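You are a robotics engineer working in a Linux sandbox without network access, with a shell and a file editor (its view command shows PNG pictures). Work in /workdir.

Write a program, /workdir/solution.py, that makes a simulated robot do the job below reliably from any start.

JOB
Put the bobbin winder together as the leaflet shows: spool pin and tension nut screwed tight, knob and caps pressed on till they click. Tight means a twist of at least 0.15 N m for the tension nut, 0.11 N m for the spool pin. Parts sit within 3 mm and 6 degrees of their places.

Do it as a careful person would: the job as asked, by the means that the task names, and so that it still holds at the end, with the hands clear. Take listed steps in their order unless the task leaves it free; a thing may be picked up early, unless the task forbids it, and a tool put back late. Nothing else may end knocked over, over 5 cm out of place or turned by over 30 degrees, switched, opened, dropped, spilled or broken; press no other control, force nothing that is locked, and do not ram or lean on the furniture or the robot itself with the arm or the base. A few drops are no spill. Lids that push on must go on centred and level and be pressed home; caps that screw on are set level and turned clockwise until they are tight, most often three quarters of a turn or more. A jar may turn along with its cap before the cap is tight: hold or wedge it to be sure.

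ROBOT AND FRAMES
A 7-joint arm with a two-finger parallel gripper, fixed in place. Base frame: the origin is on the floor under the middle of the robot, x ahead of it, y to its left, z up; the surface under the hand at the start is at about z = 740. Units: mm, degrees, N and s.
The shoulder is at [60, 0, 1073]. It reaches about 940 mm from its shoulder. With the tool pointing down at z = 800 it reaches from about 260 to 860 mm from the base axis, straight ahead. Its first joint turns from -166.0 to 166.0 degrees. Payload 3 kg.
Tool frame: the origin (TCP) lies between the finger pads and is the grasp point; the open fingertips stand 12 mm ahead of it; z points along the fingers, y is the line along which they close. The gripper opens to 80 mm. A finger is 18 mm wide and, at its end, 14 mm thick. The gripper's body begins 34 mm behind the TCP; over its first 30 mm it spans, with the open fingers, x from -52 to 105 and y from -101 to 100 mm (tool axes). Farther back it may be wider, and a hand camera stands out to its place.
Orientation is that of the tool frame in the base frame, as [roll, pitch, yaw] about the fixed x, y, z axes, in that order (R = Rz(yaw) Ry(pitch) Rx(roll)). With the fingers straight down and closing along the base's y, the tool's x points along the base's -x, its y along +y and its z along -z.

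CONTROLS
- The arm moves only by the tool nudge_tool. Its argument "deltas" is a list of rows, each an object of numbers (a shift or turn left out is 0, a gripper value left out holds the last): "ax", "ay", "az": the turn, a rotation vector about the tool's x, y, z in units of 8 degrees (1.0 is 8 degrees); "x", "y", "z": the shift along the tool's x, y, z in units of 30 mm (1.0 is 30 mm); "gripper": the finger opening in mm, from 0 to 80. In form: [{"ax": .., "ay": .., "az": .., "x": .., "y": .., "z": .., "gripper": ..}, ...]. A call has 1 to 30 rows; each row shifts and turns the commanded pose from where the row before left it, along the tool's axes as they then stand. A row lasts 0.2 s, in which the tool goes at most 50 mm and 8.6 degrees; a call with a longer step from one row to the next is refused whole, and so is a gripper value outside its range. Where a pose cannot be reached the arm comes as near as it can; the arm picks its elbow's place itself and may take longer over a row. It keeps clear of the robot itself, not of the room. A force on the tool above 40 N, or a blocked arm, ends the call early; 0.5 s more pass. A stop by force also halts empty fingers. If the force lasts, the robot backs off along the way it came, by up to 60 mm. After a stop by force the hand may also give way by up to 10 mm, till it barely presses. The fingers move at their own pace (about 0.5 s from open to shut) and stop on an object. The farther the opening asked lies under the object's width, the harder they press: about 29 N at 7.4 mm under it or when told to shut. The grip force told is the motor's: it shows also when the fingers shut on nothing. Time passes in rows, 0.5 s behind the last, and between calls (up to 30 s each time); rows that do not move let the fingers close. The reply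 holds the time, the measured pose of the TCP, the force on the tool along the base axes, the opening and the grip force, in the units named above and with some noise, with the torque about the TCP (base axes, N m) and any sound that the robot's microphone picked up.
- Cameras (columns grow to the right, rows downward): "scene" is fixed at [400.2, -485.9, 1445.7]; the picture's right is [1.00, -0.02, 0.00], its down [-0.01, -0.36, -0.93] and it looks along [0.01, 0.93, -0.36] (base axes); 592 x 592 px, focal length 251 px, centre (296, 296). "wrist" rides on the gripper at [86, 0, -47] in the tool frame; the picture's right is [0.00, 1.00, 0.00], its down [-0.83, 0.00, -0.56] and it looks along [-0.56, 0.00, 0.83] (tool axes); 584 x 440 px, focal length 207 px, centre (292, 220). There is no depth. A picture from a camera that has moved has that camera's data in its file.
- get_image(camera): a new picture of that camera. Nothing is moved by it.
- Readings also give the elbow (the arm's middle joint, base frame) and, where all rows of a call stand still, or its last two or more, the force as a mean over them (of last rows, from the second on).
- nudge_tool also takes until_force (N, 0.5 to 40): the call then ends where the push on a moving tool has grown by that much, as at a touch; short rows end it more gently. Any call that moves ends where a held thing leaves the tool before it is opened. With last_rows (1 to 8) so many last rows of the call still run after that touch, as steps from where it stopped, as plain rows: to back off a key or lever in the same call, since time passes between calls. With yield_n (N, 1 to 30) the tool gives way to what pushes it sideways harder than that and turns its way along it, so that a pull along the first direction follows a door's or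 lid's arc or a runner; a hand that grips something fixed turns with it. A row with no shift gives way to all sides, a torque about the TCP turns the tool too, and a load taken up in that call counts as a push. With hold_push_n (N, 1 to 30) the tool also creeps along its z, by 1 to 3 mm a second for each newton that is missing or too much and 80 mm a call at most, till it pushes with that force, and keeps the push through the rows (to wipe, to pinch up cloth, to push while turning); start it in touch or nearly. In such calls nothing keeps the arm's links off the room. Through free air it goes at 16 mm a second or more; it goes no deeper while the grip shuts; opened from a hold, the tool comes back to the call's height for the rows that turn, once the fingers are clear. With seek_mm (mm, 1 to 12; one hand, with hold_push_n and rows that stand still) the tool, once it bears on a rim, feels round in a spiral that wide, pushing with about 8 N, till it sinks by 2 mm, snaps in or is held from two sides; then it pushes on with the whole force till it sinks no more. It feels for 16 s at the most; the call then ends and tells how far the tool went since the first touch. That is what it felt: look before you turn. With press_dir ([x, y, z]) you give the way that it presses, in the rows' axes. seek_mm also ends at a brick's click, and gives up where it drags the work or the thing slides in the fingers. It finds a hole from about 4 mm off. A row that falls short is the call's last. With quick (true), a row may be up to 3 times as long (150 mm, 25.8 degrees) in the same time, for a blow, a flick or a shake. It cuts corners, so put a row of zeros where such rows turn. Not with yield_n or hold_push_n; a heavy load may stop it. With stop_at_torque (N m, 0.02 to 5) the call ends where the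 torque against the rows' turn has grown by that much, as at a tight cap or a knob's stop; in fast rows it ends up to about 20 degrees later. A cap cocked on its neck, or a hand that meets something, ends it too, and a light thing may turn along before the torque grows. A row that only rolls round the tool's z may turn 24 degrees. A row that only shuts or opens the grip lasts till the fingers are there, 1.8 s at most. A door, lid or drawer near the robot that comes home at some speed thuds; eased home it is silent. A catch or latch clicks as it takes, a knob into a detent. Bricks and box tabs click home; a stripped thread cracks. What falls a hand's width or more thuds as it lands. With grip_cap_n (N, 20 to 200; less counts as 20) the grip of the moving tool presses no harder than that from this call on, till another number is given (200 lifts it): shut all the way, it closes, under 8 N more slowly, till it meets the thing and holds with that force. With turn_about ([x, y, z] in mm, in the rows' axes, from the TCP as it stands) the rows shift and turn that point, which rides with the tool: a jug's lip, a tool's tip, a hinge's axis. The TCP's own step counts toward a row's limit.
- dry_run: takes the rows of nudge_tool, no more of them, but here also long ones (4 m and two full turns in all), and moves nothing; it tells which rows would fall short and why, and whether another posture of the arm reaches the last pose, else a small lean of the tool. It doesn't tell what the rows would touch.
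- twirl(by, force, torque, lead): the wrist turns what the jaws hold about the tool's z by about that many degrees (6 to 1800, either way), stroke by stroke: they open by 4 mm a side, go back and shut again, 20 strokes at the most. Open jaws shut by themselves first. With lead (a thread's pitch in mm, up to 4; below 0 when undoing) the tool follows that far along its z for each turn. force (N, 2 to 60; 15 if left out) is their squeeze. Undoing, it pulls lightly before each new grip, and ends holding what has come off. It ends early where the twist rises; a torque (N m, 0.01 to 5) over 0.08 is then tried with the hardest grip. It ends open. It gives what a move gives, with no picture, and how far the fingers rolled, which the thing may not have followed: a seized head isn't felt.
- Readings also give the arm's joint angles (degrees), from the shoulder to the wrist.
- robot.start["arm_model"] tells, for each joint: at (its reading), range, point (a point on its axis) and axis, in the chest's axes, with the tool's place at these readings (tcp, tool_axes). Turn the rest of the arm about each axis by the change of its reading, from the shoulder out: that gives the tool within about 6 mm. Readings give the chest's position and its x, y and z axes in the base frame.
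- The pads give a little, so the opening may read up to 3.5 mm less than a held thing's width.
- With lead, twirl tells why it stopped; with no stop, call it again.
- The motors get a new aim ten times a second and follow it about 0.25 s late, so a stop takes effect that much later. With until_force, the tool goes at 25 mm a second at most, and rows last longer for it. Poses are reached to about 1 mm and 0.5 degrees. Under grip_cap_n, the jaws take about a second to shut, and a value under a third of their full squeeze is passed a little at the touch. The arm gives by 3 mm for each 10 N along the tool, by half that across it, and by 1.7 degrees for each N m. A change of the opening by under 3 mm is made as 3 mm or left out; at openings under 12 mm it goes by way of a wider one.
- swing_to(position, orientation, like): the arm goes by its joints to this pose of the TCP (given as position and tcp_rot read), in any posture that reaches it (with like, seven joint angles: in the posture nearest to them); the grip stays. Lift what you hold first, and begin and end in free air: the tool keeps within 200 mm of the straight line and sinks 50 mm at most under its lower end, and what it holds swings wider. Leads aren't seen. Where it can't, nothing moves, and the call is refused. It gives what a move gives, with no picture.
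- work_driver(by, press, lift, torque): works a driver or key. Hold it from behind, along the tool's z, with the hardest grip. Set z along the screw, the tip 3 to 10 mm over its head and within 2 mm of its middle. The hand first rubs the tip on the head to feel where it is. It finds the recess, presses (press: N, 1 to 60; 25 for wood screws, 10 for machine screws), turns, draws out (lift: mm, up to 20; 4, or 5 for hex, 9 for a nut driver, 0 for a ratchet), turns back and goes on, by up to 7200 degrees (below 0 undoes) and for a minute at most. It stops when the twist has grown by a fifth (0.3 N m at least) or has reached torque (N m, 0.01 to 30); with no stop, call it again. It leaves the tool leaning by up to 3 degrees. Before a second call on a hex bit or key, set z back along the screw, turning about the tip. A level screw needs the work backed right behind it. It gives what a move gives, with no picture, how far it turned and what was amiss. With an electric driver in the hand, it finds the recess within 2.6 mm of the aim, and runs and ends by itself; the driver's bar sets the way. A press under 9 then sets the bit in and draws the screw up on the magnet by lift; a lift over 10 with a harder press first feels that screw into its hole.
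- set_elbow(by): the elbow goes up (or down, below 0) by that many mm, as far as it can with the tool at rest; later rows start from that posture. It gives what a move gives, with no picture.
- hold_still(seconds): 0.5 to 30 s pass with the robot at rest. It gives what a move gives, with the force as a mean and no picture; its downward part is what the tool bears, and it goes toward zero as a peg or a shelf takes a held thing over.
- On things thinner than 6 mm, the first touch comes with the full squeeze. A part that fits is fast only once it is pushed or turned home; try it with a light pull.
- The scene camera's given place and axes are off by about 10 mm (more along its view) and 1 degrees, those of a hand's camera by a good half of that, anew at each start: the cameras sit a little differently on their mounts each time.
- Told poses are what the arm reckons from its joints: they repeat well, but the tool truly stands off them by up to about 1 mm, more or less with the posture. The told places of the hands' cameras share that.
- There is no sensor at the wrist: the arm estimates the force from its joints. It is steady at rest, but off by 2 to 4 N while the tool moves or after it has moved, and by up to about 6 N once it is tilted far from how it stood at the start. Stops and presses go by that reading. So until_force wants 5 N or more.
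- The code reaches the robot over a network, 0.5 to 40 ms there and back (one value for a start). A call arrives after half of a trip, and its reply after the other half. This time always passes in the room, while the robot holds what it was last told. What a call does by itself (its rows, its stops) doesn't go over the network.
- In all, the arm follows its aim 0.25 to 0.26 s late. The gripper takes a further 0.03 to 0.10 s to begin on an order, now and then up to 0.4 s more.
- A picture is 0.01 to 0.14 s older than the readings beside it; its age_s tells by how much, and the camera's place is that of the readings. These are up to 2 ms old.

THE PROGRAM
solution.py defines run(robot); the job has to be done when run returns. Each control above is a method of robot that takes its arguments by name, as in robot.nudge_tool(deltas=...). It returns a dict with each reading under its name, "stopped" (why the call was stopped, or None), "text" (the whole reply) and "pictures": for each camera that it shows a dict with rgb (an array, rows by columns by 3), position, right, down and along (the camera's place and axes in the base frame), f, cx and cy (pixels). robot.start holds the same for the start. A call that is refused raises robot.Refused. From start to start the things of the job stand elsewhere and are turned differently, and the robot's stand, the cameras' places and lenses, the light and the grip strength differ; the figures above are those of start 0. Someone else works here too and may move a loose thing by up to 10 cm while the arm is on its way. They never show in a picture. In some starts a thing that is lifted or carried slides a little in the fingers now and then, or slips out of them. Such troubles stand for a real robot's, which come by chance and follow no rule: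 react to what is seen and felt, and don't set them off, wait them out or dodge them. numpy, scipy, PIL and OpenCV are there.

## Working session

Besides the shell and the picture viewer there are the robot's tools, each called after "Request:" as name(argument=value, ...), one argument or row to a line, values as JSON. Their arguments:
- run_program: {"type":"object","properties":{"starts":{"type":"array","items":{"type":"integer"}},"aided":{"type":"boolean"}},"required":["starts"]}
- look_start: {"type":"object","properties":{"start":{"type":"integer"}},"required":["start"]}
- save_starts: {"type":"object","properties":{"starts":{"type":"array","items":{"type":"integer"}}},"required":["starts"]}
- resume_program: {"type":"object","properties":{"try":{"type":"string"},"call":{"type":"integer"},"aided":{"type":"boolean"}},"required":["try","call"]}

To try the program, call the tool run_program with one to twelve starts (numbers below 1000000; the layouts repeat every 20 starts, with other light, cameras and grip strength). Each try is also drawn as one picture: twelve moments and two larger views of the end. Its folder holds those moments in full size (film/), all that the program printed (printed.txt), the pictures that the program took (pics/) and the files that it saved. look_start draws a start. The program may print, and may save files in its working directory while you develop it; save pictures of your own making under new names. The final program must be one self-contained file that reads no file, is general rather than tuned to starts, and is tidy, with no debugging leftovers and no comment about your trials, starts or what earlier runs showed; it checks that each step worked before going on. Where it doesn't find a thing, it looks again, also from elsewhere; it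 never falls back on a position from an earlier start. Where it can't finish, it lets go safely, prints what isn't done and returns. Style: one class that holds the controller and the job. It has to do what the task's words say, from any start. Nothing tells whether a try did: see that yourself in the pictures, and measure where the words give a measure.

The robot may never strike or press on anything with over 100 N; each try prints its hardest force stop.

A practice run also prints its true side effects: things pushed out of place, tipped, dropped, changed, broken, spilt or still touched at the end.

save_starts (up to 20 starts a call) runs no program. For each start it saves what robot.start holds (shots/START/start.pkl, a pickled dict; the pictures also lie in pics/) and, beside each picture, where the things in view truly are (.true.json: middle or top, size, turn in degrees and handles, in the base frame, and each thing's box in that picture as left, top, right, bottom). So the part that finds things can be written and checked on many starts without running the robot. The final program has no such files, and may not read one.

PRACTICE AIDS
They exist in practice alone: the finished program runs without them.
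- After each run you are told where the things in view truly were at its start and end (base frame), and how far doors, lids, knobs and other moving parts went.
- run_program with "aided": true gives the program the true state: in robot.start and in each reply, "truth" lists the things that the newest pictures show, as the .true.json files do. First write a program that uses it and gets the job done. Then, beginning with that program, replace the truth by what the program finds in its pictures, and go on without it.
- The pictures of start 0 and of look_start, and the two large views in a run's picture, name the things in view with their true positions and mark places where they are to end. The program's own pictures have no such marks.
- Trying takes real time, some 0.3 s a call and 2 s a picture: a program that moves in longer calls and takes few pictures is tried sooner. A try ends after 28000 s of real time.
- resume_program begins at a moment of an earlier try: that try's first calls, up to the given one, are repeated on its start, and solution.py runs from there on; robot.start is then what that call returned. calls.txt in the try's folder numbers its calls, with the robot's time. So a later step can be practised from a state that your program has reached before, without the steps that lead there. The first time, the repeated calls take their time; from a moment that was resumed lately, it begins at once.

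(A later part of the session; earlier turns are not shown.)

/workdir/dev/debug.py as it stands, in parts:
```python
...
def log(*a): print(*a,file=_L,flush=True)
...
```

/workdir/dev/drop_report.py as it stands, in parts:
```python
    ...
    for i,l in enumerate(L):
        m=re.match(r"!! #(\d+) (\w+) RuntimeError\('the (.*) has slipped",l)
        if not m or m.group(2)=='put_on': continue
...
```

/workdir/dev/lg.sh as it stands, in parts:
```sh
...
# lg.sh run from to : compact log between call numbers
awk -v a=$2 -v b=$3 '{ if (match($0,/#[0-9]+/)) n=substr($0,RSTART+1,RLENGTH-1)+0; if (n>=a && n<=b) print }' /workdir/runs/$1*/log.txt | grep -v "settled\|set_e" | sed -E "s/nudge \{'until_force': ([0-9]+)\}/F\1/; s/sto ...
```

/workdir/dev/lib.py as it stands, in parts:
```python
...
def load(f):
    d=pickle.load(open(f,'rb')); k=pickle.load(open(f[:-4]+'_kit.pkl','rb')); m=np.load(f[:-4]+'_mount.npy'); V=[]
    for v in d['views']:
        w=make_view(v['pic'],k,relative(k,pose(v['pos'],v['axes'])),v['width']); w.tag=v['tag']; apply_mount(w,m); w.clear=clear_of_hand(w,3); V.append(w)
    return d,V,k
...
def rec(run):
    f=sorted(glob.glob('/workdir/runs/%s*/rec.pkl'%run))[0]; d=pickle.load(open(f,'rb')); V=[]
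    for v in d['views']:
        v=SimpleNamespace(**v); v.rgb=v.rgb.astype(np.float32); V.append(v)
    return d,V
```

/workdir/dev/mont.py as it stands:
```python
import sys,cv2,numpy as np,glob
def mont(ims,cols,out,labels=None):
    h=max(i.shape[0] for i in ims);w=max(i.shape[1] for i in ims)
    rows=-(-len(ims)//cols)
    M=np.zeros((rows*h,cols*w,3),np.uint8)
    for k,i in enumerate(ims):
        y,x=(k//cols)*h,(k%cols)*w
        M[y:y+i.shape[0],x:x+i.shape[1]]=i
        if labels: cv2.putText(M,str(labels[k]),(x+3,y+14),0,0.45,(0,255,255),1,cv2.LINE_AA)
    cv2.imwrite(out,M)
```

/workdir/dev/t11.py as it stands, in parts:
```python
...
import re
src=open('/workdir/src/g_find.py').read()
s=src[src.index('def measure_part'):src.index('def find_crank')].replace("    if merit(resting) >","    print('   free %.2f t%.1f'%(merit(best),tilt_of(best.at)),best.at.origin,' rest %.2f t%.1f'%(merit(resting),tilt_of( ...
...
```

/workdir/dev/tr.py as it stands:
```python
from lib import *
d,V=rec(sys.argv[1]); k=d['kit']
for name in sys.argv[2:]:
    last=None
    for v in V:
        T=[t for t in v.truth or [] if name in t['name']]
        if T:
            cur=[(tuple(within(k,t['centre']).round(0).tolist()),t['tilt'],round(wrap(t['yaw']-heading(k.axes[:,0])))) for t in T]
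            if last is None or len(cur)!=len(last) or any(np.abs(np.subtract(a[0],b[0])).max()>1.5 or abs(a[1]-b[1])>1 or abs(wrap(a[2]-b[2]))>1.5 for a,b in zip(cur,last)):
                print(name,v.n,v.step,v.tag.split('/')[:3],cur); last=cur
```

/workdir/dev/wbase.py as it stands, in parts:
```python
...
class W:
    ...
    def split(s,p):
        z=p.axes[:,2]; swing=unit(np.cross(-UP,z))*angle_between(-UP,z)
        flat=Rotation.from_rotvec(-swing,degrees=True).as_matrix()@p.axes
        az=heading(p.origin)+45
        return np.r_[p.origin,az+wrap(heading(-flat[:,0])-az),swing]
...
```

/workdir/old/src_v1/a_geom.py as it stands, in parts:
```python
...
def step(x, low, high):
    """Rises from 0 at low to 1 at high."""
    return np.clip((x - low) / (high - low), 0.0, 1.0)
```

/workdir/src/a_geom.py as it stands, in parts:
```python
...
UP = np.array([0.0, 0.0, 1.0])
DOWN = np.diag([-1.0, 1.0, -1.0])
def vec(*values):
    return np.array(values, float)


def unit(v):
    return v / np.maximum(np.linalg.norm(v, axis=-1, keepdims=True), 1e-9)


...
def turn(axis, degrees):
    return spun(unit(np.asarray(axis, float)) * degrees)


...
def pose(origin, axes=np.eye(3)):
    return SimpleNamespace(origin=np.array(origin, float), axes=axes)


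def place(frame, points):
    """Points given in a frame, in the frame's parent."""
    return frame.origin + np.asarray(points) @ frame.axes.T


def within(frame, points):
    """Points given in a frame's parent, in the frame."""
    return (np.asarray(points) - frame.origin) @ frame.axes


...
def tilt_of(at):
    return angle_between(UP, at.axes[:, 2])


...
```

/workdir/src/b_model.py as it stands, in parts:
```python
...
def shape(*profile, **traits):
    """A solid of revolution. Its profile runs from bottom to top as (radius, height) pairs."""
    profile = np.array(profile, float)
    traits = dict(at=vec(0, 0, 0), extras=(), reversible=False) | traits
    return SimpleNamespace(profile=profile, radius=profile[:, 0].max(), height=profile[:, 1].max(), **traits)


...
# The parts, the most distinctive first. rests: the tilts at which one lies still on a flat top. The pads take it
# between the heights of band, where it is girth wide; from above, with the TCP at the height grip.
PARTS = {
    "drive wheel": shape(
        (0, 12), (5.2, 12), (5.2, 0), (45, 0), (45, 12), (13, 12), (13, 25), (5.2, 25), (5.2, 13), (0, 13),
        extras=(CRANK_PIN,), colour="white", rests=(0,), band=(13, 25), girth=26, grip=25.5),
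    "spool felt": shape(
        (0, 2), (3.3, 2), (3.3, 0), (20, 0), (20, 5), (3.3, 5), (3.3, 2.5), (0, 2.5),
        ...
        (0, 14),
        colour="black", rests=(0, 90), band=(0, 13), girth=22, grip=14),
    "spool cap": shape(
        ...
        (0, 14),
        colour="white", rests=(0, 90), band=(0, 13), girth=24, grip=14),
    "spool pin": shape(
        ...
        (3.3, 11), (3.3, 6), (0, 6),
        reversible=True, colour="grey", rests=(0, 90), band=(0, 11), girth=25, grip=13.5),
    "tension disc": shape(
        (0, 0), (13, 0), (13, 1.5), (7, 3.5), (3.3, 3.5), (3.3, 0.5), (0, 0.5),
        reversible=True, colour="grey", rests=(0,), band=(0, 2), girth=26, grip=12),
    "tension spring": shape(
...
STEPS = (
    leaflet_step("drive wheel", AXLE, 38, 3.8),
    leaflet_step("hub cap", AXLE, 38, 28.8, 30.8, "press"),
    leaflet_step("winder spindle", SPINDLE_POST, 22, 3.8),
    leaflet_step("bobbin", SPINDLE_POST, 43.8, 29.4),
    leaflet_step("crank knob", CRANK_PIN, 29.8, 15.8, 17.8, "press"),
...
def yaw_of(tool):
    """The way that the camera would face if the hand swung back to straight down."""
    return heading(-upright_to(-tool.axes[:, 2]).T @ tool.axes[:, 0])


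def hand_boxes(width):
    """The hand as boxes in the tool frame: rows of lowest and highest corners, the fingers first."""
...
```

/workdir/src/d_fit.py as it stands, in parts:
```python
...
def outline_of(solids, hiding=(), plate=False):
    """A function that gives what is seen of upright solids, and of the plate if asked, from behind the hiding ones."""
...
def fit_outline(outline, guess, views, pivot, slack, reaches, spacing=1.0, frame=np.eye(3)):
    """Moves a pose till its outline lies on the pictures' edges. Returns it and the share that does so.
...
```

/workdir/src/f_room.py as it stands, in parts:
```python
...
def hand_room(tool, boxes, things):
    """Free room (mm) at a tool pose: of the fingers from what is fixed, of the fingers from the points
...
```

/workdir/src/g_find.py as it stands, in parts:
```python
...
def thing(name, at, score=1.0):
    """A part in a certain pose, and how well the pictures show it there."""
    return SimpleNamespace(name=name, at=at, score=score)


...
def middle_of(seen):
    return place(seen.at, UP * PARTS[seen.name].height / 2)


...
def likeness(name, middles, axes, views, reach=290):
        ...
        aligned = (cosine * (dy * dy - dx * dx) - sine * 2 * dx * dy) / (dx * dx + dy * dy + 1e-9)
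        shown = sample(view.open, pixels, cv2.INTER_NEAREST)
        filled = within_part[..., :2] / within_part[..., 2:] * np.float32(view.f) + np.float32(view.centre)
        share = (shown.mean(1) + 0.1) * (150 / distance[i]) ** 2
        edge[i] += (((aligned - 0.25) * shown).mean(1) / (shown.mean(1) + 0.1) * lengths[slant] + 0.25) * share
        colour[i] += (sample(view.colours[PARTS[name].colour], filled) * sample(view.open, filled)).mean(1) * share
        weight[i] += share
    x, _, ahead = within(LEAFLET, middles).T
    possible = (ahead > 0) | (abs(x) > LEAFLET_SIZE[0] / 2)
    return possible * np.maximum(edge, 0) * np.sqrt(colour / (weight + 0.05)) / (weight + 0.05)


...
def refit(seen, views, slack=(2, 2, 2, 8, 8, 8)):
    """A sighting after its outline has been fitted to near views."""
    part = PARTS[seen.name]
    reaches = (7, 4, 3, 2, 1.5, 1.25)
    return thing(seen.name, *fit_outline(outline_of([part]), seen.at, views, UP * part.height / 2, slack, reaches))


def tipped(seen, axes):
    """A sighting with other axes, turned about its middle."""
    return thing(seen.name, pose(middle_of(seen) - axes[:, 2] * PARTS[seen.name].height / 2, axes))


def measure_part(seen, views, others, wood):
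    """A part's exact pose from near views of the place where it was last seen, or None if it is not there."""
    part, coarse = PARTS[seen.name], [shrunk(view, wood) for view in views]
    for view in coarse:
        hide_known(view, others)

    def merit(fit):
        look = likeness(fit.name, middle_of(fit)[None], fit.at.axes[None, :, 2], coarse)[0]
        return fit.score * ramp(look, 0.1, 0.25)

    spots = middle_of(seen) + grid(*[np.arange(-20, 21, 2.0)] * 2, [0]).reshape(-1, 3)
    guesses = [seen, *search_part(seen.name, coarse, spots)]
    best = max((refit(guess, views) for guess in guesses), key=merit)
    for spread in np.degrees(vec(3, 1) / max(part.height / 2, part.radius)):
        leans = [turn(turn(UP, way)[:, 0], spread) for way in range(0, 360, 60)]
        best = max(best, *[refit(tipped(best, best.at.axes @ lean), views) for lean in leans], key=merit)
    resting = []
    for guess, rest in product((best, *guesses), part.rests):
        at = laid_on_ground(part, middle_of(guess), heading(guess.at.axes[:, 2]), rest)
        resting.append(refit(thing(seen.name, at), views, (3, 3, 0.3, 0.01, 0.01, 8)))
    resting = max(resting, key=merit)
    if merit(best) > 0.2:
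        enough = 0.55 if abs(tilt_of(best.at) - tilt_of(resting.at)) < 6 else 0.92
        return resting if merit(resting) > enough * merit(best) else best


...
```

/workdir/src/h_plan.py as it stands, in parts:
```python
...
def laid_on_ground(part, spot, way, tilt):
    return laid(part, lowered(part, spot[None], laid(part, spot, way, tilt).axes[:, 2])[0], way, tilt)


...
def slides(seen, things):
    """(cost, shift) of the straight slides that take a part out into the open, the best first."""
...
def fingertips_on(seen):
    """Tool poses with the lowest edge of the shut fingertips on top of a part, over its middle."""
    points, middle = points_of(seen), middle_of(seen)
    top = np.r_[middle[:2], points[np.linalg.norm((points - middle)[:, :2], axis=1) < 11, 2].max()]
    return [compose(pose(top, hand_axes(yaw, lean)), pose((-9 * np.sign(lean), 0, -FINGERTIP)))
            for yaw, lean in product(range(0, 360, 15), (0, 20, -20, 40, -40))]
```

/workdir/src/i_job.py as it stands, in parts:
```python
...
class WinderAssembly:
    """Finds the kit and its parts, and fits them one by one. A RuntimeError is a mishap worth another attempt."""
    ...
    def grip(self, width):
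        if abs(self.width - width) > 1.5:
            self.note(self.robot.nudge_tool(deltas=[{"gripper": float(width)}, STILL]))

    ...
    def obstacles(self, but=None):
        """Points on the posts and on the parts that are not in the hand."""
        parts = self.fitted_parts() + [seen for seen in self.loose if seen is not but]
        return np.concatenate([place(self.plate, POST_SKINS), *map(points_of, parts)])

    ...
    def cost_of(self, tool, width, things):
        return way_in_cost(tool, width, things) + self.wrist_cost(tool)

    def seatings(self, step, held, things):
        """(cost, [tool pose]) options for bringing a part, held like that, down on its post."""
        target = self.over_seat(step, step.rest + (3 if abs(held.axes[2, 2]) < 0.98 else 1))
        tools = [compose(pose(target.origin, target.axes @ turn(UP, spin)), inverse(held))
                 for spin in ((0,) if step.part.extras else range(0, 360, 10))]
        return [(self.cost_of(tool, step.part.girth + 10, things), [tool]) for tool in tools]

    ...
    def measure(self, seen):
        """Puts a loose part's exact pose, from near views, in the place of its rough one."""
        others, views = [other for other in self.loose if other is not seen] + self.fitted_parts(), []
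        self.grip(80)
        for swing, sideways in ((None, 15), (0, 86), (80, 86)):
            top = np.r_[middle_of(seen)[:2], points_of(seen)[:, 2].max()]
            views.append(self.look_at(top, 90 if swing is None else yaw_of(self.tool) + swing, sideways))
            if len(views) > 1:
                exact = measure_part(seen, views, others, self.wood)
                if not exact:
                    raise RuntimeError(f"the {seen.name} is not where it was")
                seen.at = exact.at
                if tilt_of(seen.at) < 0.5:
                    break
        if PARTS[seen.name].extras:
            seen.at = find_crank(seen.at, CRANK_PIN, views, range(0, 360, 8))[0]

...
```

```bash
cd /workdir && cat > dev/meas_rep.py <<'E'
import pickle,numpy as np
from collections import defaultdict
R=pickle.load(open('/tmp/mr0.pkl','rb'))+pickle.load(open('/tmp/mr1.pkl','rb'))
cl={}
S=defaultdict(list)
for run,n,name,tn,dist,tt,res in R:
    if run not in cl: cl[run]=float([l for l in open('/workdir/runs/%s/log.txt'%run) if l.startswith('kit')][0].split(' q ')[1].split()[0])
    q,lk,err,t=res[name]; q/=cl[run]
    if tn==name and dist<25:
        S[name].append((q,lk,err,run[2:3]+run[-3:],n,tt,t))
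        for o,r in res.items():
            if o!=name: S[name+' as '+o].append((r[0]/cl[run],r[1],r[0]*r[1]/max(res[name][0]*lk,1e-3)))
    else: print('FALSE',run,n,name,'| really',tn,'%.0f'%dist,{k:'%.2f/%.2f'%(v[0]/cl[run],v[1]) for k,v in res.items()})
for k,v in sorted(S.items()):
    a=np.array([x[:3] for x in v]); 
    if ' as ' in k: print('%-28s'%k,len(v),'q max %.2f like max %.2f product ratio max %.2f'%tuple(a.max(0))); continue
    print('%-15s'%k,len(v),'q',np.percentile(a[:,0],[0,10,50]).round(2),'like',np.percentile(a[:,1],[0,10,50]).round(2),'odd:',['%s#%d q%.2f e%.1f t%d/%.0f'%(x[3],x[4],x[0],x[2],x[5],x[6]) for x in v if x[0]<0.55 or x[2]>2.6 or abs(x[5]-x[6])>9 and abs(180-x[5]-x[6])>9][:6])
E
python3 dev/meas_rep.py | cut -c1-330
```

```text
FALSE 020_start110 370 tension disc | really tension spring 46 {'tension disc': '0.00/0.00', 'spool cap': '0.00/0.00', 'bobbin': '0.37/0.24'}
FALSE 020_start112 391 tension disc | really work board 74 {'tension disc': '0.60/0.29', 'spool cap': '0.48/0.21', 'bobbin': '0.52/0.30'}
FALSE 021_start124 606 tension disc | really tension spring 24 {'tension disc': '0.56/0.33', 'spool cap': '0.00/0.00', 'bobbin': '0.00/0.00'}
FALSE 021_start124 643 tension disc | really tension spring 25 {'tension disc': '0.53/0.37', 'spool cap': '0.00/0.00', 'bobbin': '0.00/0.00'}
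FALSE 021_start124 668 tension disc | really tension spring 34 {'tension disc': '0.00/0.00', 'spool cap': '0.00/0.00', 'bobbin': '0.00/0.00'}
FALSE 021_start124 701 tension disc | really crank knob 14 {'tension disc': '0.31/0.24', 'spool cap': '0.00/0.00', 'bobbin': '0.25/0.28'}
FALSE 021_start124 738 tension disc | really spool pin 45 {'tension disc': '0.00/0.00', 'spool cap': '0.00/0.00', 'bobbin': '0.40/0.21'}
FALSE 021_start124 771 tension disc | really spool pin 26 {'tension disc': '0.66/0.38', 'spool cap': '0.00/0.00', 'bobbin': '0.00/0.00'}
FALSE 021_start124 793 tension disc | really spool pin 24 {'tension disc': '0.63/0.32', 'spool cap': '0.00/0.00', 'bobbin': '0.00/0.00'}
FALSE 021_start124 817 tension disc | really tension nut 53 {'tension disc': '0.53/0.31', 'spool cap': '0.00/0.00', 'bobbin': '0.00/0.00'}
FALSE 021_start124 839 tension disc | really spool pin 28 {'tension disc': '0.58/0.35', 'spool cap': '0.00/0.00', 'bobbin': '0.00/0.00'}
FALSE 021_start124 863 tension disc | really spool pin 28 {'tension disc': '0.43/0.32', 'spool cap': '0.00/0.00', 'bobbin': '0.00/0.00'}
FALSE 021_start124 887 tension disc | really spool pin 23 {'tension disc': '0.51/0.31', 'spool cap': '0.00/0.00', 'bobbin': '0.00/0.00'}
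FALSE 021_start124 937 tension disc | really crank knob 20 {'tension disc': '0.00/0.00', 'spool cap': '0.00/0.00', 'bobbin': '0.00/0.00'}
FALSE 021_start124 957 tension disc | really crank knob 105 {'tension disc': '0.00/0.00', 'spool cap': '0.00/0.00', 'bobbin': '0.00/0.00'}
FALSE 021_start127 274 bobbin | really spool cap 1 {'bobbin': '0.68/0.59', 'spool cap': '0.92/0.68', 'tension disc': '0.76/0.69'}
FALSE 021_start127 324 bobbin | really winder spindle 29 {'bobbin': '0.00/0.00', 'spool cap': '0.00/0.00', 'tension disc': '0.44/0.25'}
FALSE 021_start127 408 bobbin | really spool felt 93 {'bobbin': '0.46/0.30', 'spool cap': '0.50/0.22', 'tension disc': '0.52/0.36'}
FALSE 021_start127 432 bobbin | really spool felt 113 {'bobbin': '0.00/0.00', 'spool cap': '0.00/0.00', 'tension disc': '0.00/0.00'}
FALSE 021_start127 467 bobbin | really tension spring 9 {'bobbin': '0.00/0.00', 'spool cap': '0.00/0.00', 'tension disc': '0.46/0.18'}
FALSE 021_start127 507 bobbin | really spool felt 103 {'bobbin': '0.48/0.33', 'spool cap': '0.53/0.24', 'tension disc': '0.55/0.29'}
FALSE 021_start127 533 bobbin | really spool felt 93 {'bobbin': '0.00/0.00', 'spool cap': '0.00/0.00', 'tension disc': '0.00/0.00'}
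FALSE 021_start129 926 spool felt | really spool felt 95 {'spool felt': '0.00/0.00'}
FALSE 021_start129 983 spool felt | really spool felt 96 {'spool felt': '0.00/0.00'}
FALSE 021_start133 332 crank knob | really crank knob 31 {'crank knob': '0.68/0.39'}
FALSE 021_start133 1137 spool felt | really spool felt 37 {'spool felt': '1.20/0.67'}
FALSE 021_start133 1159 spool felt | really spool felt 26 {'spool felt': '1.35/0.78'}
FALSE 021_start135 186 hub cap | really bobbin 3 {'hub cap': '0.45/0.23'}
FALSE 021_start135 289 hub cap | really bobbin 23 {'hub cap': '0.00/0.00'}
FALSE 021_start126 663 tension spring | really winder spindle 31 {'tension spring': '0.50/0.30'}
FALSE 021_start128 44 drive wheel | really drive wheel 30 {'drive wheel': '1.34/0.82'}
FALSE 021_start128 678 tension disc | really crank knob 21 {'tension disc': '0.00/0.00', 'spool cap': '0.00/0.00', 'bobbin': '0.00/0.00'}
FALSE 021_start128 714 tension disc | really spool cap 17 {'tension disc': '0.00/0.00', 'spool cap': '0.00/0.00', 'bobbin': '0.00/0.00'}
FALSE 021_start128 787 tension disc | really spool cap 2 {'tension disc': '0.51/0.56', 'spool cap': '0.92/0.52', 'bobbin': '0.52/0.47'}
bobbin          25 q [0.47 0.75 0.86] like [0.27 0.53 0.61] odd: ['1127#361 q0.47 e1.2 t0/0']
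bobbin as spool cap          25 q max 0.85 like max 0.62 product ratio max 1.27
bobbin as tension disc       25 q max 1.14 like max 0.87 product ratio max 1.98
crank knob      30 q [0.82 0.86 0.98] like [0.49 0.64 0.7 ] odd: []
drive wheel     32 q [0.52 1.15 1.25] like [0.36 0.73 0.8 ] odd: ['1124#97 q0.52 e0.4 t0/0']
hub cap         42 q [0.59 0.85 0.99] like [0.3  0.47 0.55] odd: []
spool           20 q [0.83 0.9  1.03] like [0.26 0.27 0.34] odd: []
spool cap       17 q [0.69 0.73 0.89] like [0.49 0.77 0.86] odd: []
spool cap as bobbin          17 q max 0.87 like max 0.74 product ratio max 0.81
spool cap as tension disc    17 q max 0.90 like max 0.85 product ratio max 1.24
spool felt      37 q [0.85 0.9  1.2 ] like [0.53 0.59 0.7 ] odd: []
spool pin       40 q [0.53 0.63 0.83] like [0.3  0.45 0.57] odd: ['1133#748 q0.53 e1.7 t98/98', '1126#1066 q0.53 e0.5 t98/98']
tension disc    51 q [0.64 0.73 0.89] like [0.54 0.57 0.61] odd: []
tension disc as bobbin       51 q max 0.65 like max 0.64 product ratio max 0.57
tension disc as spool cap    51 q max 0.77 like max 0.55 product ratio max 0.53
tension nut     18 q [0.44 0.8  0.86] like [0.24 0.6  0.66] odd: ['1126#863 q0.44 e0.5 t0/6']
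tension spring  21 q [0.64 0.82 0.94] like [0.25 0.29 0.39] odd: ['0103#401 q0.95 e1.0 t0/10']
winder spindle  32 q [0.86 0.91 1.1 ] like [0.43 0.44 0.65] odd: []
```

```bash
cd /workdir && f() { grep -B$3 -m1 "$2" runs/021_start$1/log.txt | grep -v "^--\|direct\|set_e" | sed -E "s/nudge \{'until_force': ([0-9]+)\}/F\1/; s/stopped in row ([0-9]+): F/stop\1/; s/array//g; s/ t[0-9]+ / /; s/RuntimeError//; s/'//g; s/real [0-9]+//; s/^[0-9]+[-:]//" | tr -s ' ' | cut -c1-165; echo; }; f 128 "passed its limit" 7; f 124 "passed its limit" 4;  f 129 "passed its limit" 4; f 124 "in the way" 8; f 132 "in the way" 8; f 138 "way of the hub" 8; f 138 "way of the crank" 8; f 126 "in the way" 8; f 126 "missed" 6
```

```text
 gap 1.08 q [0.9, 0.88]
== press crank knob #499 
 #501 nudge g0 [132.46 -5.88 83.83] F [0.0, -0.3, 2.0] Tz -0.02 w 0.0 
 settled [ 0.4 -0.25 0.3 ] [ 94.27 0.45 117.13] yaw 170 lean 0 q 53 20 1 126 -1 34 -70
 #504 F7 [93.93 0.07 86.83] F [0.4, -0.2, 1.9] Tz 0.19 w 0.0 
 settled [0.34 0.39 0.3 ] [94.27 0.45 87.13] yaw 170 lean 0 q 55 24 0 126 0 31 -71
 #505 F33 [94.01 1.83 81.43] F [1.5, -2.5, 5.5] Tz 0.1 w 0.0 stop19 {heard: snap, pop}
 #506 F40 [95.35 3.03 81.23] F [-0.2, -2.3, 7.8] Tz 0.11 w 0.3 stopped in row 16: the force on the tool passed its limit at 42 N (the {heard: snap}

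 settled [-0.34 -0.23 0.42] [ 94.44 0.05 117.42] yaw 160 lean 0 q 37 6 7 148 -1 26 -70
 #438 F7 [94.93 0.43 86.9 ] F [1.3, 0.6, 0.9] Tz 0.01 w 0.0 
 settled [-0.41 -0.3 0.32] [94.44 0.05 87.42] yaw 160 lean 0 q 37 11 6 147 -4 22 -68
 #440 F33 [95. 1.63 81. ] F [1.6, -1.0, 4.4] Tz -0.16 w 0.0 stop19 {heard: snap, pop}
 #441 F40 [96.41 1.63 80.9 ] F [2.4, -2.7, 5.0] Tz -0.12 w 0.0 stopped in row 16: the force on the tool passed its limit at 43 N (the 

 settled [-0.26 0.12 0.06] [ 94.65 -0. 117.32] yaw 160 lean 0 q 37 20 -3 126 2 34 -82
 #410 F7 [94.63 -0.41 87.66] F [1.4, -1.4, 3.9] Tz 0.19 w 0.0 
 settled [ 0.02 0.41 -0.34] [94.65 -0. 87.32] yaw 160 lean 0 q 37 24 -3 126 2 31 -82
 #411 F33 [95.9 2.13 80.96] F [2.0, -1.6, 8.5] Tz 0.18 w 0.0 stop20 {heard: snap, pop}
 #412 F40 [96.04 3.55 81.06] F [-0.4, -0.9, 7.1] Tz 0.14 w 0.2 stopped in row 17: the force on the tool passed its limit at 43 N (the 

 measured (([164.93, 79.13, -0.02]), tilt 0.0 head -22 q 0.39, moved, ([ 0.11, 0.16, -0.25]))
 grasp drive wheel [164.77 79.14 25.46] yaw 60 lean 0 in part [ 0. -0. 25.5] open 38 room [13.46 1.5 25. ]
 #102 nudge g38 [165.13 78.67 61.4 ] F [0.2, 0.7, -1.2] Tz -0.03 w 38.1 
 settled [-0.64 0.19 0.26] [164.77 79.14 43.96] yaw 60 lean 0 q 50 27 -12 129 14 24 12
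 #109 F7 [164.43 78.95 36.9 ] F [-0.8, -0.4, 0.8] Tz -0.07 w 38.1 stop5 
 #110 F7 [164.92 78.88 37. ] F [0.6, 0.5, 0.2] Tz -0.08 w 38.1 stop3 
 #111 F6 [164.92 78.88 36.9 ] F [0.1, 0.3, 0.8] Tz 0.02 w 38.1 stop5 
!! #111 take (something is in the way of the drive wheel)

 grasp drive wheel [189.24 85.36 25.49] yaw 60 lean 0 in part [ 0. -0. 25.5] open 38 room [13.49 1.5 20.09]
 #50 nudge g38 [189.85 85.42 60.88] F [0.6, -0.2, -0.7] Tz -0.06 w 37.7 
 settled [-0.11 -0.27 0.3 ] [189.24 85.36 43.99] yaw 60 lean 0 q 57 30 -20 127 23 26 3
 #54 F7 [189.5 86.48 37.48] F [-1.4, 0.3, -0.7] Tz 0.0 w 37.7 stop5 
 #55 F7 [189.22 85.63 37.58] F [0.3, 1.2, -0.2] Tz -0.08 w 37.7 stop3 
 #56 F7 [188.86 85.56 37.78] F [-1.5, -0.3, 1.2] Tz -0.08 w 37.7 stop3 
 #57 F6 [189. 85.42 37.88] F [-0.9, -0.1, -1.0] Tz -0.06 w 37.7 stop7 
!! #57 take (something is in the way of the drive wheel)

 measured (([ 128.35, -111.58, -3.88]), tilt 25.8 head -87 q 0.81, moved, ([-0.03, -0.08, 0.04]))
 grasp hub cap [ 128.69 -117.67 8.72] yaw 93 lean 26 in part [-0. -0. 14.] open 34 room [ 0.67 6.12 11.51]
 #96 nudge g34 [ 128.7 -115.44 47.92] F [-0.7, -1.3, -1.1] Tz -0.06 w 34.2 
 settled [-0.01 0.04 0.5 ] [ 128.69 -117.67 31.01] yaw 93 lean 26 q 12 30 28 158 14 -31 -28
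 #101 F7 [ 128.35 -117.35 13.92] F [1.7, 0.3, 1.7] Tz -0.18 w 34.2 
 #102 F6 [ 128.91 -117.64 11.32] F [1.6, 1.4, 1.7] Tz -0.24 w 34.2 
!! #102 take (something is in the way of the hub cap)

 move cost 4.95 (3s)
 grasp crank knob [-14.4 -80.12 16.19] yaw -84 lean 30 in part [-7.1 1.03 19.73] open 38 room [ 1.3 5.36 15.58]
 #281 nudge g38 [-12.66 -81.41 74.72] F [1.7, -0.9, 0.9] Tz -0.06 w 38.1 
 settled [-0.11 0.09 -0.16] [-14.4 -80.12 37.65] yaw -84 lean 30 q 82 32 -25 152 -13 -32 -154
 #287 F7 [-14.78 -79.29 20.52] F [0.1, 0.6, 0.1] Tz -0.15 w 38.1 
 #288 F6 [-14.64 -79.43 20.12] F [1.2, 0.1, 0.3] Tz -0.07 w 38.1 
!! #288 take (something is in the way of the crank knob)

 grasp tension nut [-96.13 -70.31 13.13] yaw 82 lean 6 in part [-0. 0. 14.] open 37 room [0.27 6.37 4.11]
 #876 nudge g37 [-95.31 -71.63 59.31] F [-1.3, 0.7, -0.6] Tz 0.02 w 36.6 
 settled [0.03 0.47 0.27] [-96.13 -70.31 32.38] yaw 82 lean 6 q 80 23 2 138 8 23 36
 #880 F7 [-96.23 -69.58 25.91] F [-1.5, 1.3, 1.1] Tz 0.0 w 36.5 stop5 
 #881 F7 [-96.59 -69.65 25.71] F [-0.7, 0.7, 1.9] Tz 0.05 w 36.6 stop3 
 #882 F6 [-95.88 -70.35 25.71] F [-1.5, 0.8, -0.3] Tz -0.05 w 36.6 stop7 
 #883 F6 [-96.09 -70. 25.71] F [-0.5, 1.1, 0.0] Tz 0.04 w 36.6 stop7 
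!! #883 take (something is in the way of the tension nut)

 grasp tension spring [44.75 25.06 50.48] yaw 89 lean 10 in part [-8.38 -0. 3.1 ] open 25 room [17.1 0.82 18.81]
 #672 nudge g25 [44.57 21.01 92.61] F [-2.7, 0.3, -0.8] Tz 0.11 w 24.4 
 settled [0.03 0.09 0.29] [44.75 25.06 66.4 ] yaw 89 lean 10 q 74 22 -12 131 12 38 8
 #676 F7 [44.71 24.83 54.21] F [-0.4, 0.0, 1.8] Tz 0.13 w 24.4 
 #677 F6 [44.64 24.76 50.21] F [-2.4, 0.5, 0.2] Tz 0.24 w 24.4 
 #678 nudge g0 [44.64 24.76 50.21] F [-2.3, 0.5, 0.3] Tz 0.24 w 0.0 
!! #678 take (the fingers have missed the tension spring)
```

```bash
cd /workdir && for r in 128 129 132 133 126; do echo $r; grep "stop_at_torque\|twirl\|not come tight" runs/021_start$r/log.txt | sed -n '/0.07/,$p' | grep -v "^!! .*screw_by_shaft.*xxx" | sed -E "s/\{'by.*lead': 1.0\}//; s/\[[^]]*\]//g; s/'//g" | tr -s ' ' | cut -c1-200; done; cat dev/tr2.py; python3 dev/tr2.py 021_start128 021_start129 021_start132 021_start133 021_start126 | cut -c1-250
```

```text
128
 #1101 t1880 twirl F Tz -0.17 w 12.9 {fingers rolled: 900.0, strokes: 6}
 #1102 t1943 twirl F Tz -0.13 w 12.7 {fingers rolled: 900.0, strokes: 6}
 #1103 t1993 twirl F Tz 0.07 w 12.9 the twist at the wrist rose to the torque asked for {fingers rolled: 297.0, strokes: 7}
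 #1121 t2019 nudge {stop_at_torque: 0.25} F Tz 0.18 w 21.3 
!! #1123 screw_by_shaft RuntimeError(the spool pin has not come tight)
 #1142 t2055 twirl F Tz 0.1 w 12.7 the twist at the wrist rose to the torque asked for {fingers rolled: 2.0, strokes: 2}
 #1159 t2074 nudge {stop_at_torque: 0.25} F Tz -0.02 w 20.9 stopped in row 3: the torque grew by the amount asked 
129
 #799 t1380 twirl F Tz 0.23 w 12.9 {fingers rolled: 900.0, strokes: 6}
 #800 t1447 twirl F Tz 0.01 w 12.9 {fingers rolled: 900.0, strokes: 6}
 #801 t1492 twirl F Tz 0.21 w 12.8 the twist at the wrist rose to the torque asked for {fingers rolled: 356.0, strokes: 6}
 #820 t1523 nudge {stop_at_torque: 0.25} F Tz 0.44 w 21.1 
!! #822 screw_by_shaft RuntimeError(the spool pin has not come tight)
 #838 t1554 twirl F Tz 0.26 w 12.9 the twist at the wrist rose to the torque asked for {fingers rolled: 0.0, strokes: 2}
 #857 t1581 nudge {stop_at_torque: 0.25} F Tz 0.39 w 20.7 
!! #859 screw_by_shaft RuntimeError(the spool pin has not come tight)
 #876 t1614 twirl F Tz 0.16 w 12.8 the twist at the wrist rose to the torque asked for {fingers rolled: 1.0, strokes: 2}
 #895 t1638 nudge {stop_at_torque: 0.25} F Tz 0.15 w 21.2 stopped in row 6: the torque grew by the amount asked 
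132
 #871 t1512 twirl F Tz 0.0 w 12.7 {fingers rolled: 900.0, strokes: 6}
 #872 t1586 twirl F Tz 0.06 w 12.7 {fingers rolled: 441.0, strokes: 9}
 #873 t1648 twirl F Tz -0.07 w 12.7 the twist at the wrist rose to the torque asked for {fingers rolled: 732.0, strokes: 7}
 #895 t1678 nudge {stop_at_torque: 0.25} F Tz 0.33 w 20.8 
!! #897 screw_by_shaft RuntimeError(the spool pin has not come tight)
 #913 t1711 twirl F Tz -0.16 w 13.0 the twist at the wrist rose to the torque asked for {fingers rolled: 2.0, strokes: 2}
 #939 t1746 nudge {stop_at_torque: 0.25} F Tz 0.21 w 20.8 stopped in row 14: the torque grew by the amount asked 
133
 #867 t1513 twirl F Tz -0.02 w 12.8 {fingers rolled: 900.0, strokes: 6}
 #868 t1578 twirl F Tz -0.19 w 12.8 {fingers rolled: 721.0, strokes: 7}
 #869 t1634 twirl F Tz 0.04 w 12.8 the twist at the wrist rose to the torque asked for {fingers rolled: 509.0, strokes: 7}
 #890 t1667 nudge {stop_at_torque: 0.25} F Tz -0.26 w 20.8 
!! #892 screw_by_shaft RuntimeError(the spool pin has not come tight)
 #914 t1706 twirl F Tz -0.04 w 13.0 the twist at the wrist rose to the torque asked for {fingers rolled: 0.0, strokes: 2}
 #937 t1737 nudge {stop_at_torque: 0.25} F Tz -0.07 w 20.8 
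!! #939 screw_by_shaft RuntimeError(the spool pin has not come tight)
 #957 t1771 twirl F Tz -0.07 w 13.0 the twist at the wrist rose to the torque asked for {fingers rolled: 2.0, strokes: 2}
 #982 t1802 nudge {stop_at_torque: 0.25} F Tz -0.22 w 20.8 stopped in row 10: the torque grew by the amount asked 
126
 #1124 t1952 twirl F Tz -0.14 w 12.8 {fingers rolled: 900.0, strokes: 6}
 #1125 t2016 twirl F Tz 0.02 w 12.8 {fingers rolled: 610.0, strokes: 6}
 #1126 t2070 twirl F Tz -0.09 w 12.9 the twist at the wrist rose to the torque asked for {fingers rolled: 612.0, strokes: 6}
 #1146 t2096 nudge {stop_at_torque: 0.25} F Tz 0.34 w 21.0 stopped in row 4: the torque grew by the amount asked 
from lib import *
for s in sys.argv[1:]:
    d,V=rec(s); out=[]
    for name,steps in (('spool pin',('spool pin','spool felt','spool')),('tension nut',('tension nut','spool pin','spool felt','spool cap'))):
        last=None; base=None; o=[]
        for v in V:
            B=[t for t in v.truth or [] if t['name']=='winder base']
            T=[t for t in v.truth or [] if t['name']==name]
            if B: base=B[0]['yaw']
            if T and v.step in steps and v.fitted>=(10 if name=='spool pin' else 9):
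                cur=(round(wrap(T[0]['yaw']-base)),T[0]['centre'][2])
                if last is None or abs(cur[0]-last[0])>1: o.append('#%d %d z%d'%(v.n,*cur)); last=cur
        out.append(name.split()[-1]+': '+', '.join(o))
    print(s,' | '.join(out))
021_start128 pin: #1081 171 z812, #1108 -176 z806, #1129 171 z806 | nut: #981 82 z827, #1007 73 z821
021_start129 pin: #783 -154 z812, #806 -137 z806, #828 -152 z806, #865 -155 z806 | nut: #711 84 z827, #737 71 z821
021_start132 pin: #854 156 z812, #878 176 z806, #903 157 z806 | nut: #757 -99 z827, #779 -111 z821
021_start133 pin: #851 162 z812, #874 176 z806, #898 162 z806 | nut: #717 147 z827, #740 137 z821
021_start126 pin: #1107 -139 z812, #1131 -120 z806, #1155 -134 z806 | nut: #945 148 z827, #970 138 z821
```

```bash
cd /workdir && python3 dev/tr.py 021_start132 "drive wheel" | head -4 | cut -c1-140; python3 dev/tr.py 021_start124 "drive wheel" | head -5| cut -c1-140; python3 dev/tr.py 021_start126 "tension nut" | head -7| cut -c1-140; grep -h -A8 "^== press" runs/02[01]*/log.txt | grep "^== press\|heard" | sed -E "s/.*press (\w+ \w+).*/\1/; s/.*until_force': ([0-9]+).*heard': '([^']*)'.*/ \1:\2/" | tr -d '\n' | sed -E 's/(hub cap|crank knob|spool cap)/\n\1/g' | sort | uniq -c
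cat > dev/_x.py <<'E'
from lib import *
import re
X=[]
for f in sorted(glob.glob('/workdir/runs/02[01]*/log.txt')):
    L=open(f).read().split('\n'); k=[l for l in L if l.startswith('kit')][0]; m=re.match(r'kit \[(.*?)\] (\S+)',k); kit=pose(np.array(m.group(1).split(),float),turn(UP,float(m.group(2))))
    for l in L:
        m=re.match(r'    settled \[.*?\] \[(.*?)\] yaw (\S+) lean (\S+) q (.*)',l)
        if m and float(m.group(3))<1:
            q=np.array(m.group(4).split(),float); p=place(kit,np.array(m.group(1).split(),float))
            if abs(q[4])<25: X.append((np.hypot(*p[:2]),np.hypot(p[0]-60,p[1]),p[2]-748,q[5]))
X=np.array(X)
for c in (0,1):
    A=np.c_[np.ones(len(X)),X[:,c],X[:,2]]; x=np.linalg.lstsq(A,X[:,3],rcond=None)[0]; print(len(X),np.array2string(x,precision=3),(A@x-X[:,3]).std(),X[:,c].min(),X[:,c].max())
E
python3 dev/_x.py
```

```text
drive wheel 5  ['calibrate'] [((187.0, 90.0, 14.0), 0, -1)]
drive wheel 48 drive wheel ['put_on', 'fetch'] [((157.0, 87.0, 14.0), 0, -2)]
drive wheel 109 drive wheel ['put_on', 'insert'] [((92.0, 68.0, 82.0), 0, -2)]
drive wheel 113 drive wheel ['put_on', 'insert'] [((56.0, 6.0, 88.0), 0, -2)]
drive wheel 5  ['calibrate'] [((190.0, 87.0, 13.0), 0, 0)]
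drive wheel 70 drive wheel ['take_stock', 'find_plate_again'] [((165.0, 81.0, 13.0), 0, 0)]
drive wheel 100 drive wheel ['put_on', 'fetch'] [((186.0, 59.0, 13.0), 0, 0)]
drive wheel 161 drive wheel ['put_on', 'insert'] [((95.0, 64.0, 80.0), 0, 0)]
drive wheel 165 drive wheel ['put_on', 'insert'] [((60.0, 2.0, 87.0), 0, 0)]
tension nut 9  ['calibrate'] [((-96.0, -83.0, 7.0), 0, 97)]
tension nut 835 tension nut ['take_stock', 'find_plate_again'] [((-97.0, -71.0, 7.0), 0, 104)]
tension nut 868 tension nut ['put_on', 'fetch'] [((-67.0, -81.0, 7.0), 0, 102)]
tension nut 888 tension nut ['take_stock', 'find_plate_again'] [((-63.0, -85.0, 7.0), 0, 100)]
tension nut 933 tension nut ['put_on', 'insert'] [((-103.0, 8.0, 110.0), 0, 148)]
tension nut 935 tension nut ['put_on', 'insert'] [((-39.0, -25.0, 105.0), 0, 148)]
tension nut 945 tension nut ['put_on', 'gap_under'] [((-40.0, -25.0, 79.0), 0, 148)]
      1 
      9 crank knob 18:snap
      1 crank knob 25:snap
      1 crank knob 25:snap, pop 32:snap
      4 crank knob 33:snap
      1 crank knob 33:snap, pop    #414 t621 nudge   [ 96.68   4.47 104.26] F [0.2, -0.5, 1.6] Tz 0.09 w 0.0  {'heard': 'snap'}
      1 crank knob 33:snap, pop    #443 t650 nudge   [ 97.19   4.25 104.7 ] F [0.9, 1.1, -0.5] Tz -0.1 w 0.0  {'heard': 'snap'}
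      1 crank knob 33:snap, pop 40:snap
      5 hub cap 18:snap
      7 hub cap 25:snap
      9 hub cap 33:snap
      1 spool cap
      2 spool cap 18:snap
      6 spool cap 25:snap
      1 spool cap 32:snap
      4 spool cap 33:snap
628 [-38.359   0.102   0.115] 1.7462515128478562 367.304847234986 805.077244896172
628 [-33.428   0.1     0.109] 1.3015622725305918 323.97691075310894 790.0518446003766
```

```bash
cd /workdir && cat > dev/_x.py <<'E'
from lib import *
from collections import defaultdict
def mouth(seen,views,bore):
    spokes = np.array([turn(UP, angle)[:, 0] for angle in range(0, 360, 12)])
    rim = spokes * bore, np.cross(UP, spokes)
    facing = [view for view in views if unit(within(seen.at, view.eye))[2] < -0.35]
    return fit_outline(lambda *_: rim, seen.at, facing, 0*UP, (0.7, 0.7, 0.7, .01, .01, .01), (2.5,1.5, 1.25))[1] if facing else np.nan
G=(g for f in sorted(glob.glob('/tmp/meas/*.pkl'))[int(sys.argv[1])::2] for g in pickle.load(open(f,'rb')))
TN={'steel bobbin':'bobbin','orange spool':'spool'}; B={'hub cap':5.2,'spool cap':3.2,'bobbin':3.3,'tension disc':3.3}
R=[]
for g in G:
    V=[SimpleNamespace(**vars(v)|{'rgb':v.rgb.astype(np.float32)}) for v in g.views]; name=g.seen.name
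    dist,tn,c,tt=g.truth[0] if g.truth else (99,'',0,0); tn=TN.get(tn,tn)
    m=measure_part(g.seen,V,g.others,g.wood)
    if not m: continue
    last=fit_outline(outline_of([PARTS[name]]),m.at,V[-1:],0*UP,(.01,)*6,(1.25,))[1]
    fl=tipped(m,m.at.axes@DOWN)
    R.append((g.run,g.n,name,tn==name and dist<40,tt,tilt_of(m.at),m.score,last,mouth(m,V,B[name]) if name in B else 0,mouth(fl,V,B[name]) if name in B else 0))
pickle.dump(R,open('/tmp/mm%s.pkl'%sys.argv[1],'wb'))
E
(python3 dev/_x.py 0 & python3 dev/_x.py 1; wait); cat > dev/_y.py <<'E'
import pickle,numpy as np
R=pickle.load(open('/tmp/mm0.pkl','rb'))+pickle.load(open('/tmp/mm1.pkl','rb'))
cl={r[0]:float([l for l in open('/workdir/runs/%s/log.txt'%r[0]) if l.startswith('kit')][0].split(' q ')[1].split()[0]) for r in R}
for name in sorted({r[2] for r in R}):
    T=[r for r in R if r[2]==name and r[3]]; F=[r for r in R if r[2]==name and not r[3]]
    print(name,'last',' '.join('%.2f(%s#%d)'%(r[7]/cl[r[0]],r[0][-3:],r[1]) for r in sorted(T,key=lambda r:r[7]/cl[r[0]])[:4]),'| false',' '.join('%.2f/%.2f'%(r[6]/cl[r[0]],r[7]/cl[r[0]]) for r in F))
    if 'cap' in name:
        print('   upright top:',sorted(round(r[9],2) for r in T if r[4]<45)[-5:],' other',[(r[4],round(r[5]),round(r[8],2),round(r[9],2)) for r in T if r[4]>45])
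    if name in('bobbin','tension disc'): print('   true',sorted(round(np.nanmax(r[8:10]),2) for r in T)[:8],'false',[round(np.nanmax([0,*r[8:10]]),2) for r in F])
E
python3 dev/_y.py | sed 's/np.float64//g' | cut -c1-420
```

```text
bobbin last 0.21(127#361) 0.69(132#369) 0.86(124#263) 0.87(126#400) | false 0.68/0.71 0.46/0.81 0.48/0.88
   true [(0.51), (0.65), (0.68), (0.77), (0.78), (0.78), (0.82), (0.83)] false [(0.0), (0.61), (0.66)]
crank knob last 0.75(119#234) 0.78(110#234) 0.80(126#488) 0.81(103#232) | false 
drive wheel last 0.05(132#45) 0.06(124#97) 1.07(137#94) 1.11(102#45) | false 
hub cap last 0.51(136#218) 0.52(136#269) 0.72(137#210) 0.76(100#98) | false 0.45/0.58
   upright top: [(0.06), (0.06), (0.07), (0.07), (0.11)]  other [(85, 90, nan, (0.03)), (180, 0, nan, (0.97)), (180, 0, nan, (1.0)), (180, 0, nan, (1.0)), (180, 0, nan, (1.0)), (180, 0, nan, (0.98)), (85, 90, nan, (0.75)), (90, 90, (0.33), nan), (90, 90, nan, (0.01)), (90, 90, nan, (0.04)), (90, 90, nan, (0.0)), (90, 90, nan, (0.0))]
spool last 0.66(101#686) 0.83(102#640) 0.86(128#1255) 0.89(105#622) | false 
spool cap last 0.25(111#746) 0.76(128#1346) 0.76(100#707) 0.76(126#1302) | false 
   upright top: [(0.0), (0.01), (0.01), (0.02), (0.04)]  other []
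spool felt last 0.58(112#812) 0.63(112#781) 0.63(132#1050) 0.67(112#906) | false 
spool pin last 0.26(110#583) 0.29(110#542) 0.31(110#634) 0.45(103#510) | false 
tension disc last 0.20(138#511) 0.29(138#545) 0.30(138#643) 0.47(138#579) | false 0.60/0.94 0.56/0.40 0.53/0.98 0.31/0.28 0.66/0.57 0.63/0.83 0.53/0.36 0.58/0.49 0.43/0.27 0.51/0.60 0.51/0.47
   true [(0.4), (0.43), (0.45), (0.45), (0.47), (0.47), (0.48), (0.48)] false [(0.36), (0.37), (0.2), (0.04), (0.48), (0.35), (0.0), (0.4), (0.0), (0.38), (0.22)]
tension nut last 0.10(126#863) 0.57(119#409) 0.69(110#478) 0.71(101#428) | false 
tension spring last 0.63(126#761) 0.65(132#679) 0.71(103#401) 0.72(105#399) | false 0.50/0.36
winder spindle last 0.87(118#312) 0.88(103#147) 0.91(118#211) 0.96(118#278) | false 
```

```bash
cd /workdir && cp -r src old/src_021 && python3 - <<'E'
def sub(p,a,b,n=1):
    s=open(p).read(); assert s.count(a)>=1,(p,a); open(p,'w').write(s.replace(a,b) if n==0 else s.replace(a,b,n))
M,G,H,J='src/b_model.py','src/g_find.py','src/h_plan.py','src/i_job.py'
sub(M,"dict(at=vec(0, 0, 0), extras=(), reversible=False)","dict(at=vec(0, 0, 0), extras=(), reversible=False, bore=None)")
sub(M,"# between the heights of band, where it is girth wide; from above, with the TCP at the height grip.","# between the heights of band, where it is girth wide; from above, with the TCP at the height grip.\n# bore: the radius of the hole by which it is told from others, or its bottom from its top.")
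sub(M,'colour="black", rests','bore=5.2, colour="black", rests')
sub(M,'colour="white", rests=(0, 90), band=(0, 13)','bore=3.2, colour="white", rests=(0, 90), band=(0, 13)')
sub(M,'reversible=True, colour="grey", rests=(0, 90), band=(0, 11)','reversible=True, bore=3.3, colour="grey", rests=(0, 90), band=(0, 11)')
sub(M,'reversible=True, colour="grey", rests=(0,), band=(0, 2)','reversible=True, bore=3.3, colour="grey", rests=(0,), band=(0, 2)')
sub(G,"possible = (ahead > 0)","possible = (ahead > 5)")
sub(G,'''def measure_part(seen, views, others, wood):''','''def bore_shown(seen, views):
    """How much of the rim of a part's bore (0 to 1) the views show that face its bottom; None if none does."""
    spokes = np.array([turn(UP, angle)[:, 0] for angle in range(0, 360, 12)])
    rim = spokes * PARTS[seen.name].bore, np.cross(UP, spokes)
    facing = [view for view in views if unit(within(seen.at, view.eye))[2] < -0.35]
    if facing:
        return fit_outline(lambda *_: rim, seen.at, facing, vec(0, 0, 0), (0.7,) * 3 + (0.01,) * 3, (2.5, 1.5, 1.25))[1]


def by_its_bore(seen, views):
    """A sighting, turned over if a blind bore is at its other end; None if it lacks a bore that goes through."""
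    over = tipped(seen, seen.at.axes @ DOWN)
    below, above = (0.21 if shown is None else shown for shown in (bore_shown(seen, views), bore_shown(over, views)))
    if PARTS[seen.name].reversible:
        return seen if min(below, above) > 0.2 else None
    return over if above > below else seen


def measure_part(seen, views, others, wood):''')
sub(G,'''    return thing(seen.name, pose(middle_of(seen) - axes[:, 2] * PARTS[seen.name].height / 2, axes))''','''    return thing(seen.name, pose(middle_of(seen) - axes[:, 2] * PARTS[seen.name].height / 2, axes), seen.score)''')
sub(G,'''        return resting if merit(resting) > enough * merit(best) else best
''','''        best = resting if merit(resting) > enough * merit(best) else best
        return by_its_bore(best, views) if part.bore else best
''')
sub(J,'''                if tilt_of(seen.at) < 0.5:
                    break
''','''                if refit(seen, views[-1:], (0.1,) * 6).score < exact.score / 2:
                    del views[0]  # the part may have moved between the pictures
                elif tilt_of(seen.at) < 0.5:
                    break
''')
sub(J,'''        return [(self.cost_of(tool, step.part.girth + 10, things), [tool]) for tool in tools]''','''        options = [(self.cost_of(tool, step.part.girth + 10, things), [tool]) for tool in tools]
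        shut = hand_boxes(step.part.girth - 1)
        return [(cost if cost < np.inf and hand_room(way[0], shut, things)[1] > 0.5 else np.inf, way)
                for cost, way in options]''')
E
cat > dev/snap.py <<'E'
from lib import *
def state(run,call):
    d=pickle.load(open(glob.glob('/workdir/runs/%s*/rec.pkl'%run)[0],'rb'))
    n,phase,idx,st=[s for s in d['snaps'] if s[0]==call][-1]; st=pickle.loads(st); st['fitted']=list(STEPS[:st['fitted']])
    class Fake:
        def dry_run(s,**k): return {}
    w=WinderAssembly.__new__(WinderAssembly); w.robot=Fake(); w.misses=[]; vars(w).update(st); w.reply={'joint angles':[0]*7}
    return w,STEPS[idx]
E
grep "^== put_on tension disc" runs/021_start138/log.txt; cat > dev/_x.py <<'E'
from snap import *
w,st=state('021_start138',508); seen=[s for s in w.loose if s.name==st.name][0]; seen.at=laid_on_ground(st.part,middle_of(seen),0,0); print(middle_of(seen))
things=w.obstacles(but=seen)
S=sorted(((w.cost_of(t,0,things),t) for t in fingertips_on(seen)),key=lambda s:s[0]); print([(round(c,1),round(yaw_of(t)),round(180-tilt_of(t))) for c,t in S[:12]])
print(slides(seen,things)[:12])
E
python3 dev/_x.py | sed 's/np.float64//g; s/array//g'
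```

```text
== put_on tension disc #410 t626 real 1046
== put_on tension disc #455 t689 real 1190
== put_on tension disc #507 t763 real 1345
== put_on tension disc #542 t822 real 1435
== put_on tension disc #575 t879 real 1519
== put_on tension disc #608 t934 real 1597
== put_on tension disc #639 t987 real 1675Traceback (most recent call last):
  File "/workdir/dev/_x.py", line 2, in <module>
    w,st=state('021_start138',508); seen=[s for s in w.loose if s.name==st.name][0]; seen.at=laid_on_ground(st.part,middle_of(seen),0,0); print(middle_of(seen))
         ~~~~~^^^^^^^^^^^^^^^^^^^^
  File "/workdir/dev/snap.py", line 4, in state
    n,phase,idx,st=[s for s in d['snaps'] if s[0]==call][-1]; st=pickle.loads(st); st['fitted']=list(STEPS[:st['fitted']])
                   ~~~~~~~~~~~~~~~~~~~~~~~~~~~~~~~~~~~~~^^^^
IndexError: list index out of range
```

```bash
cd /workdir && sed -i 's/,508)/,507)/' dev/_x.py && python3 dev/_x.py | sed 's/np.float64//g; s/array//g'
```

```text
[-63.3  -16.54  21.75]
[((inf), 0, 0), ((inf), 0, 20), ((inf), 0, 20), ((inf), 0, 40), ((inf), 0, 40), ((inf), 15, 0), ((inf), 15, 20), ((inf), 15, 20), ((inf), 15, 40), ((inf), 15, 40), ((inf), 30, 0), ((inf), 30, 20)]
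[((-2.420498831791584), ([22.5 , 38.97,  0.  ])), ((-2.046840495686169), ([-21.65, -12.5 ,   0.  ])), ((-1.840394892871399), ([-24.15,  -6.47,   0.  ])), ((-1.838024228658592), ([-24.15,   6.47,   0.  ])), ((-1.7699000795044642), ([-25.,   0.,   0.])), ((-1.7408934744388131), ([11.65, 43.47,  0.  ])), ((-1.7125661191195094), ([ 6.47, 24.15,  0.  ])), ((-1.6897863612642456), ([-17.68, -17.68,   0.  ])), ((-1.634535942429453), ([31.82, 31.82,  0.  ])), ((-1.543697613421226), ([-21.65,  12.5 ,   0.  ])), ((-1.3616913201495537), ([-12.5 , -21.65,   0.  ])), ((-1.3409606441625561), ([12.5 , 21.65,  0.  ]))]
```

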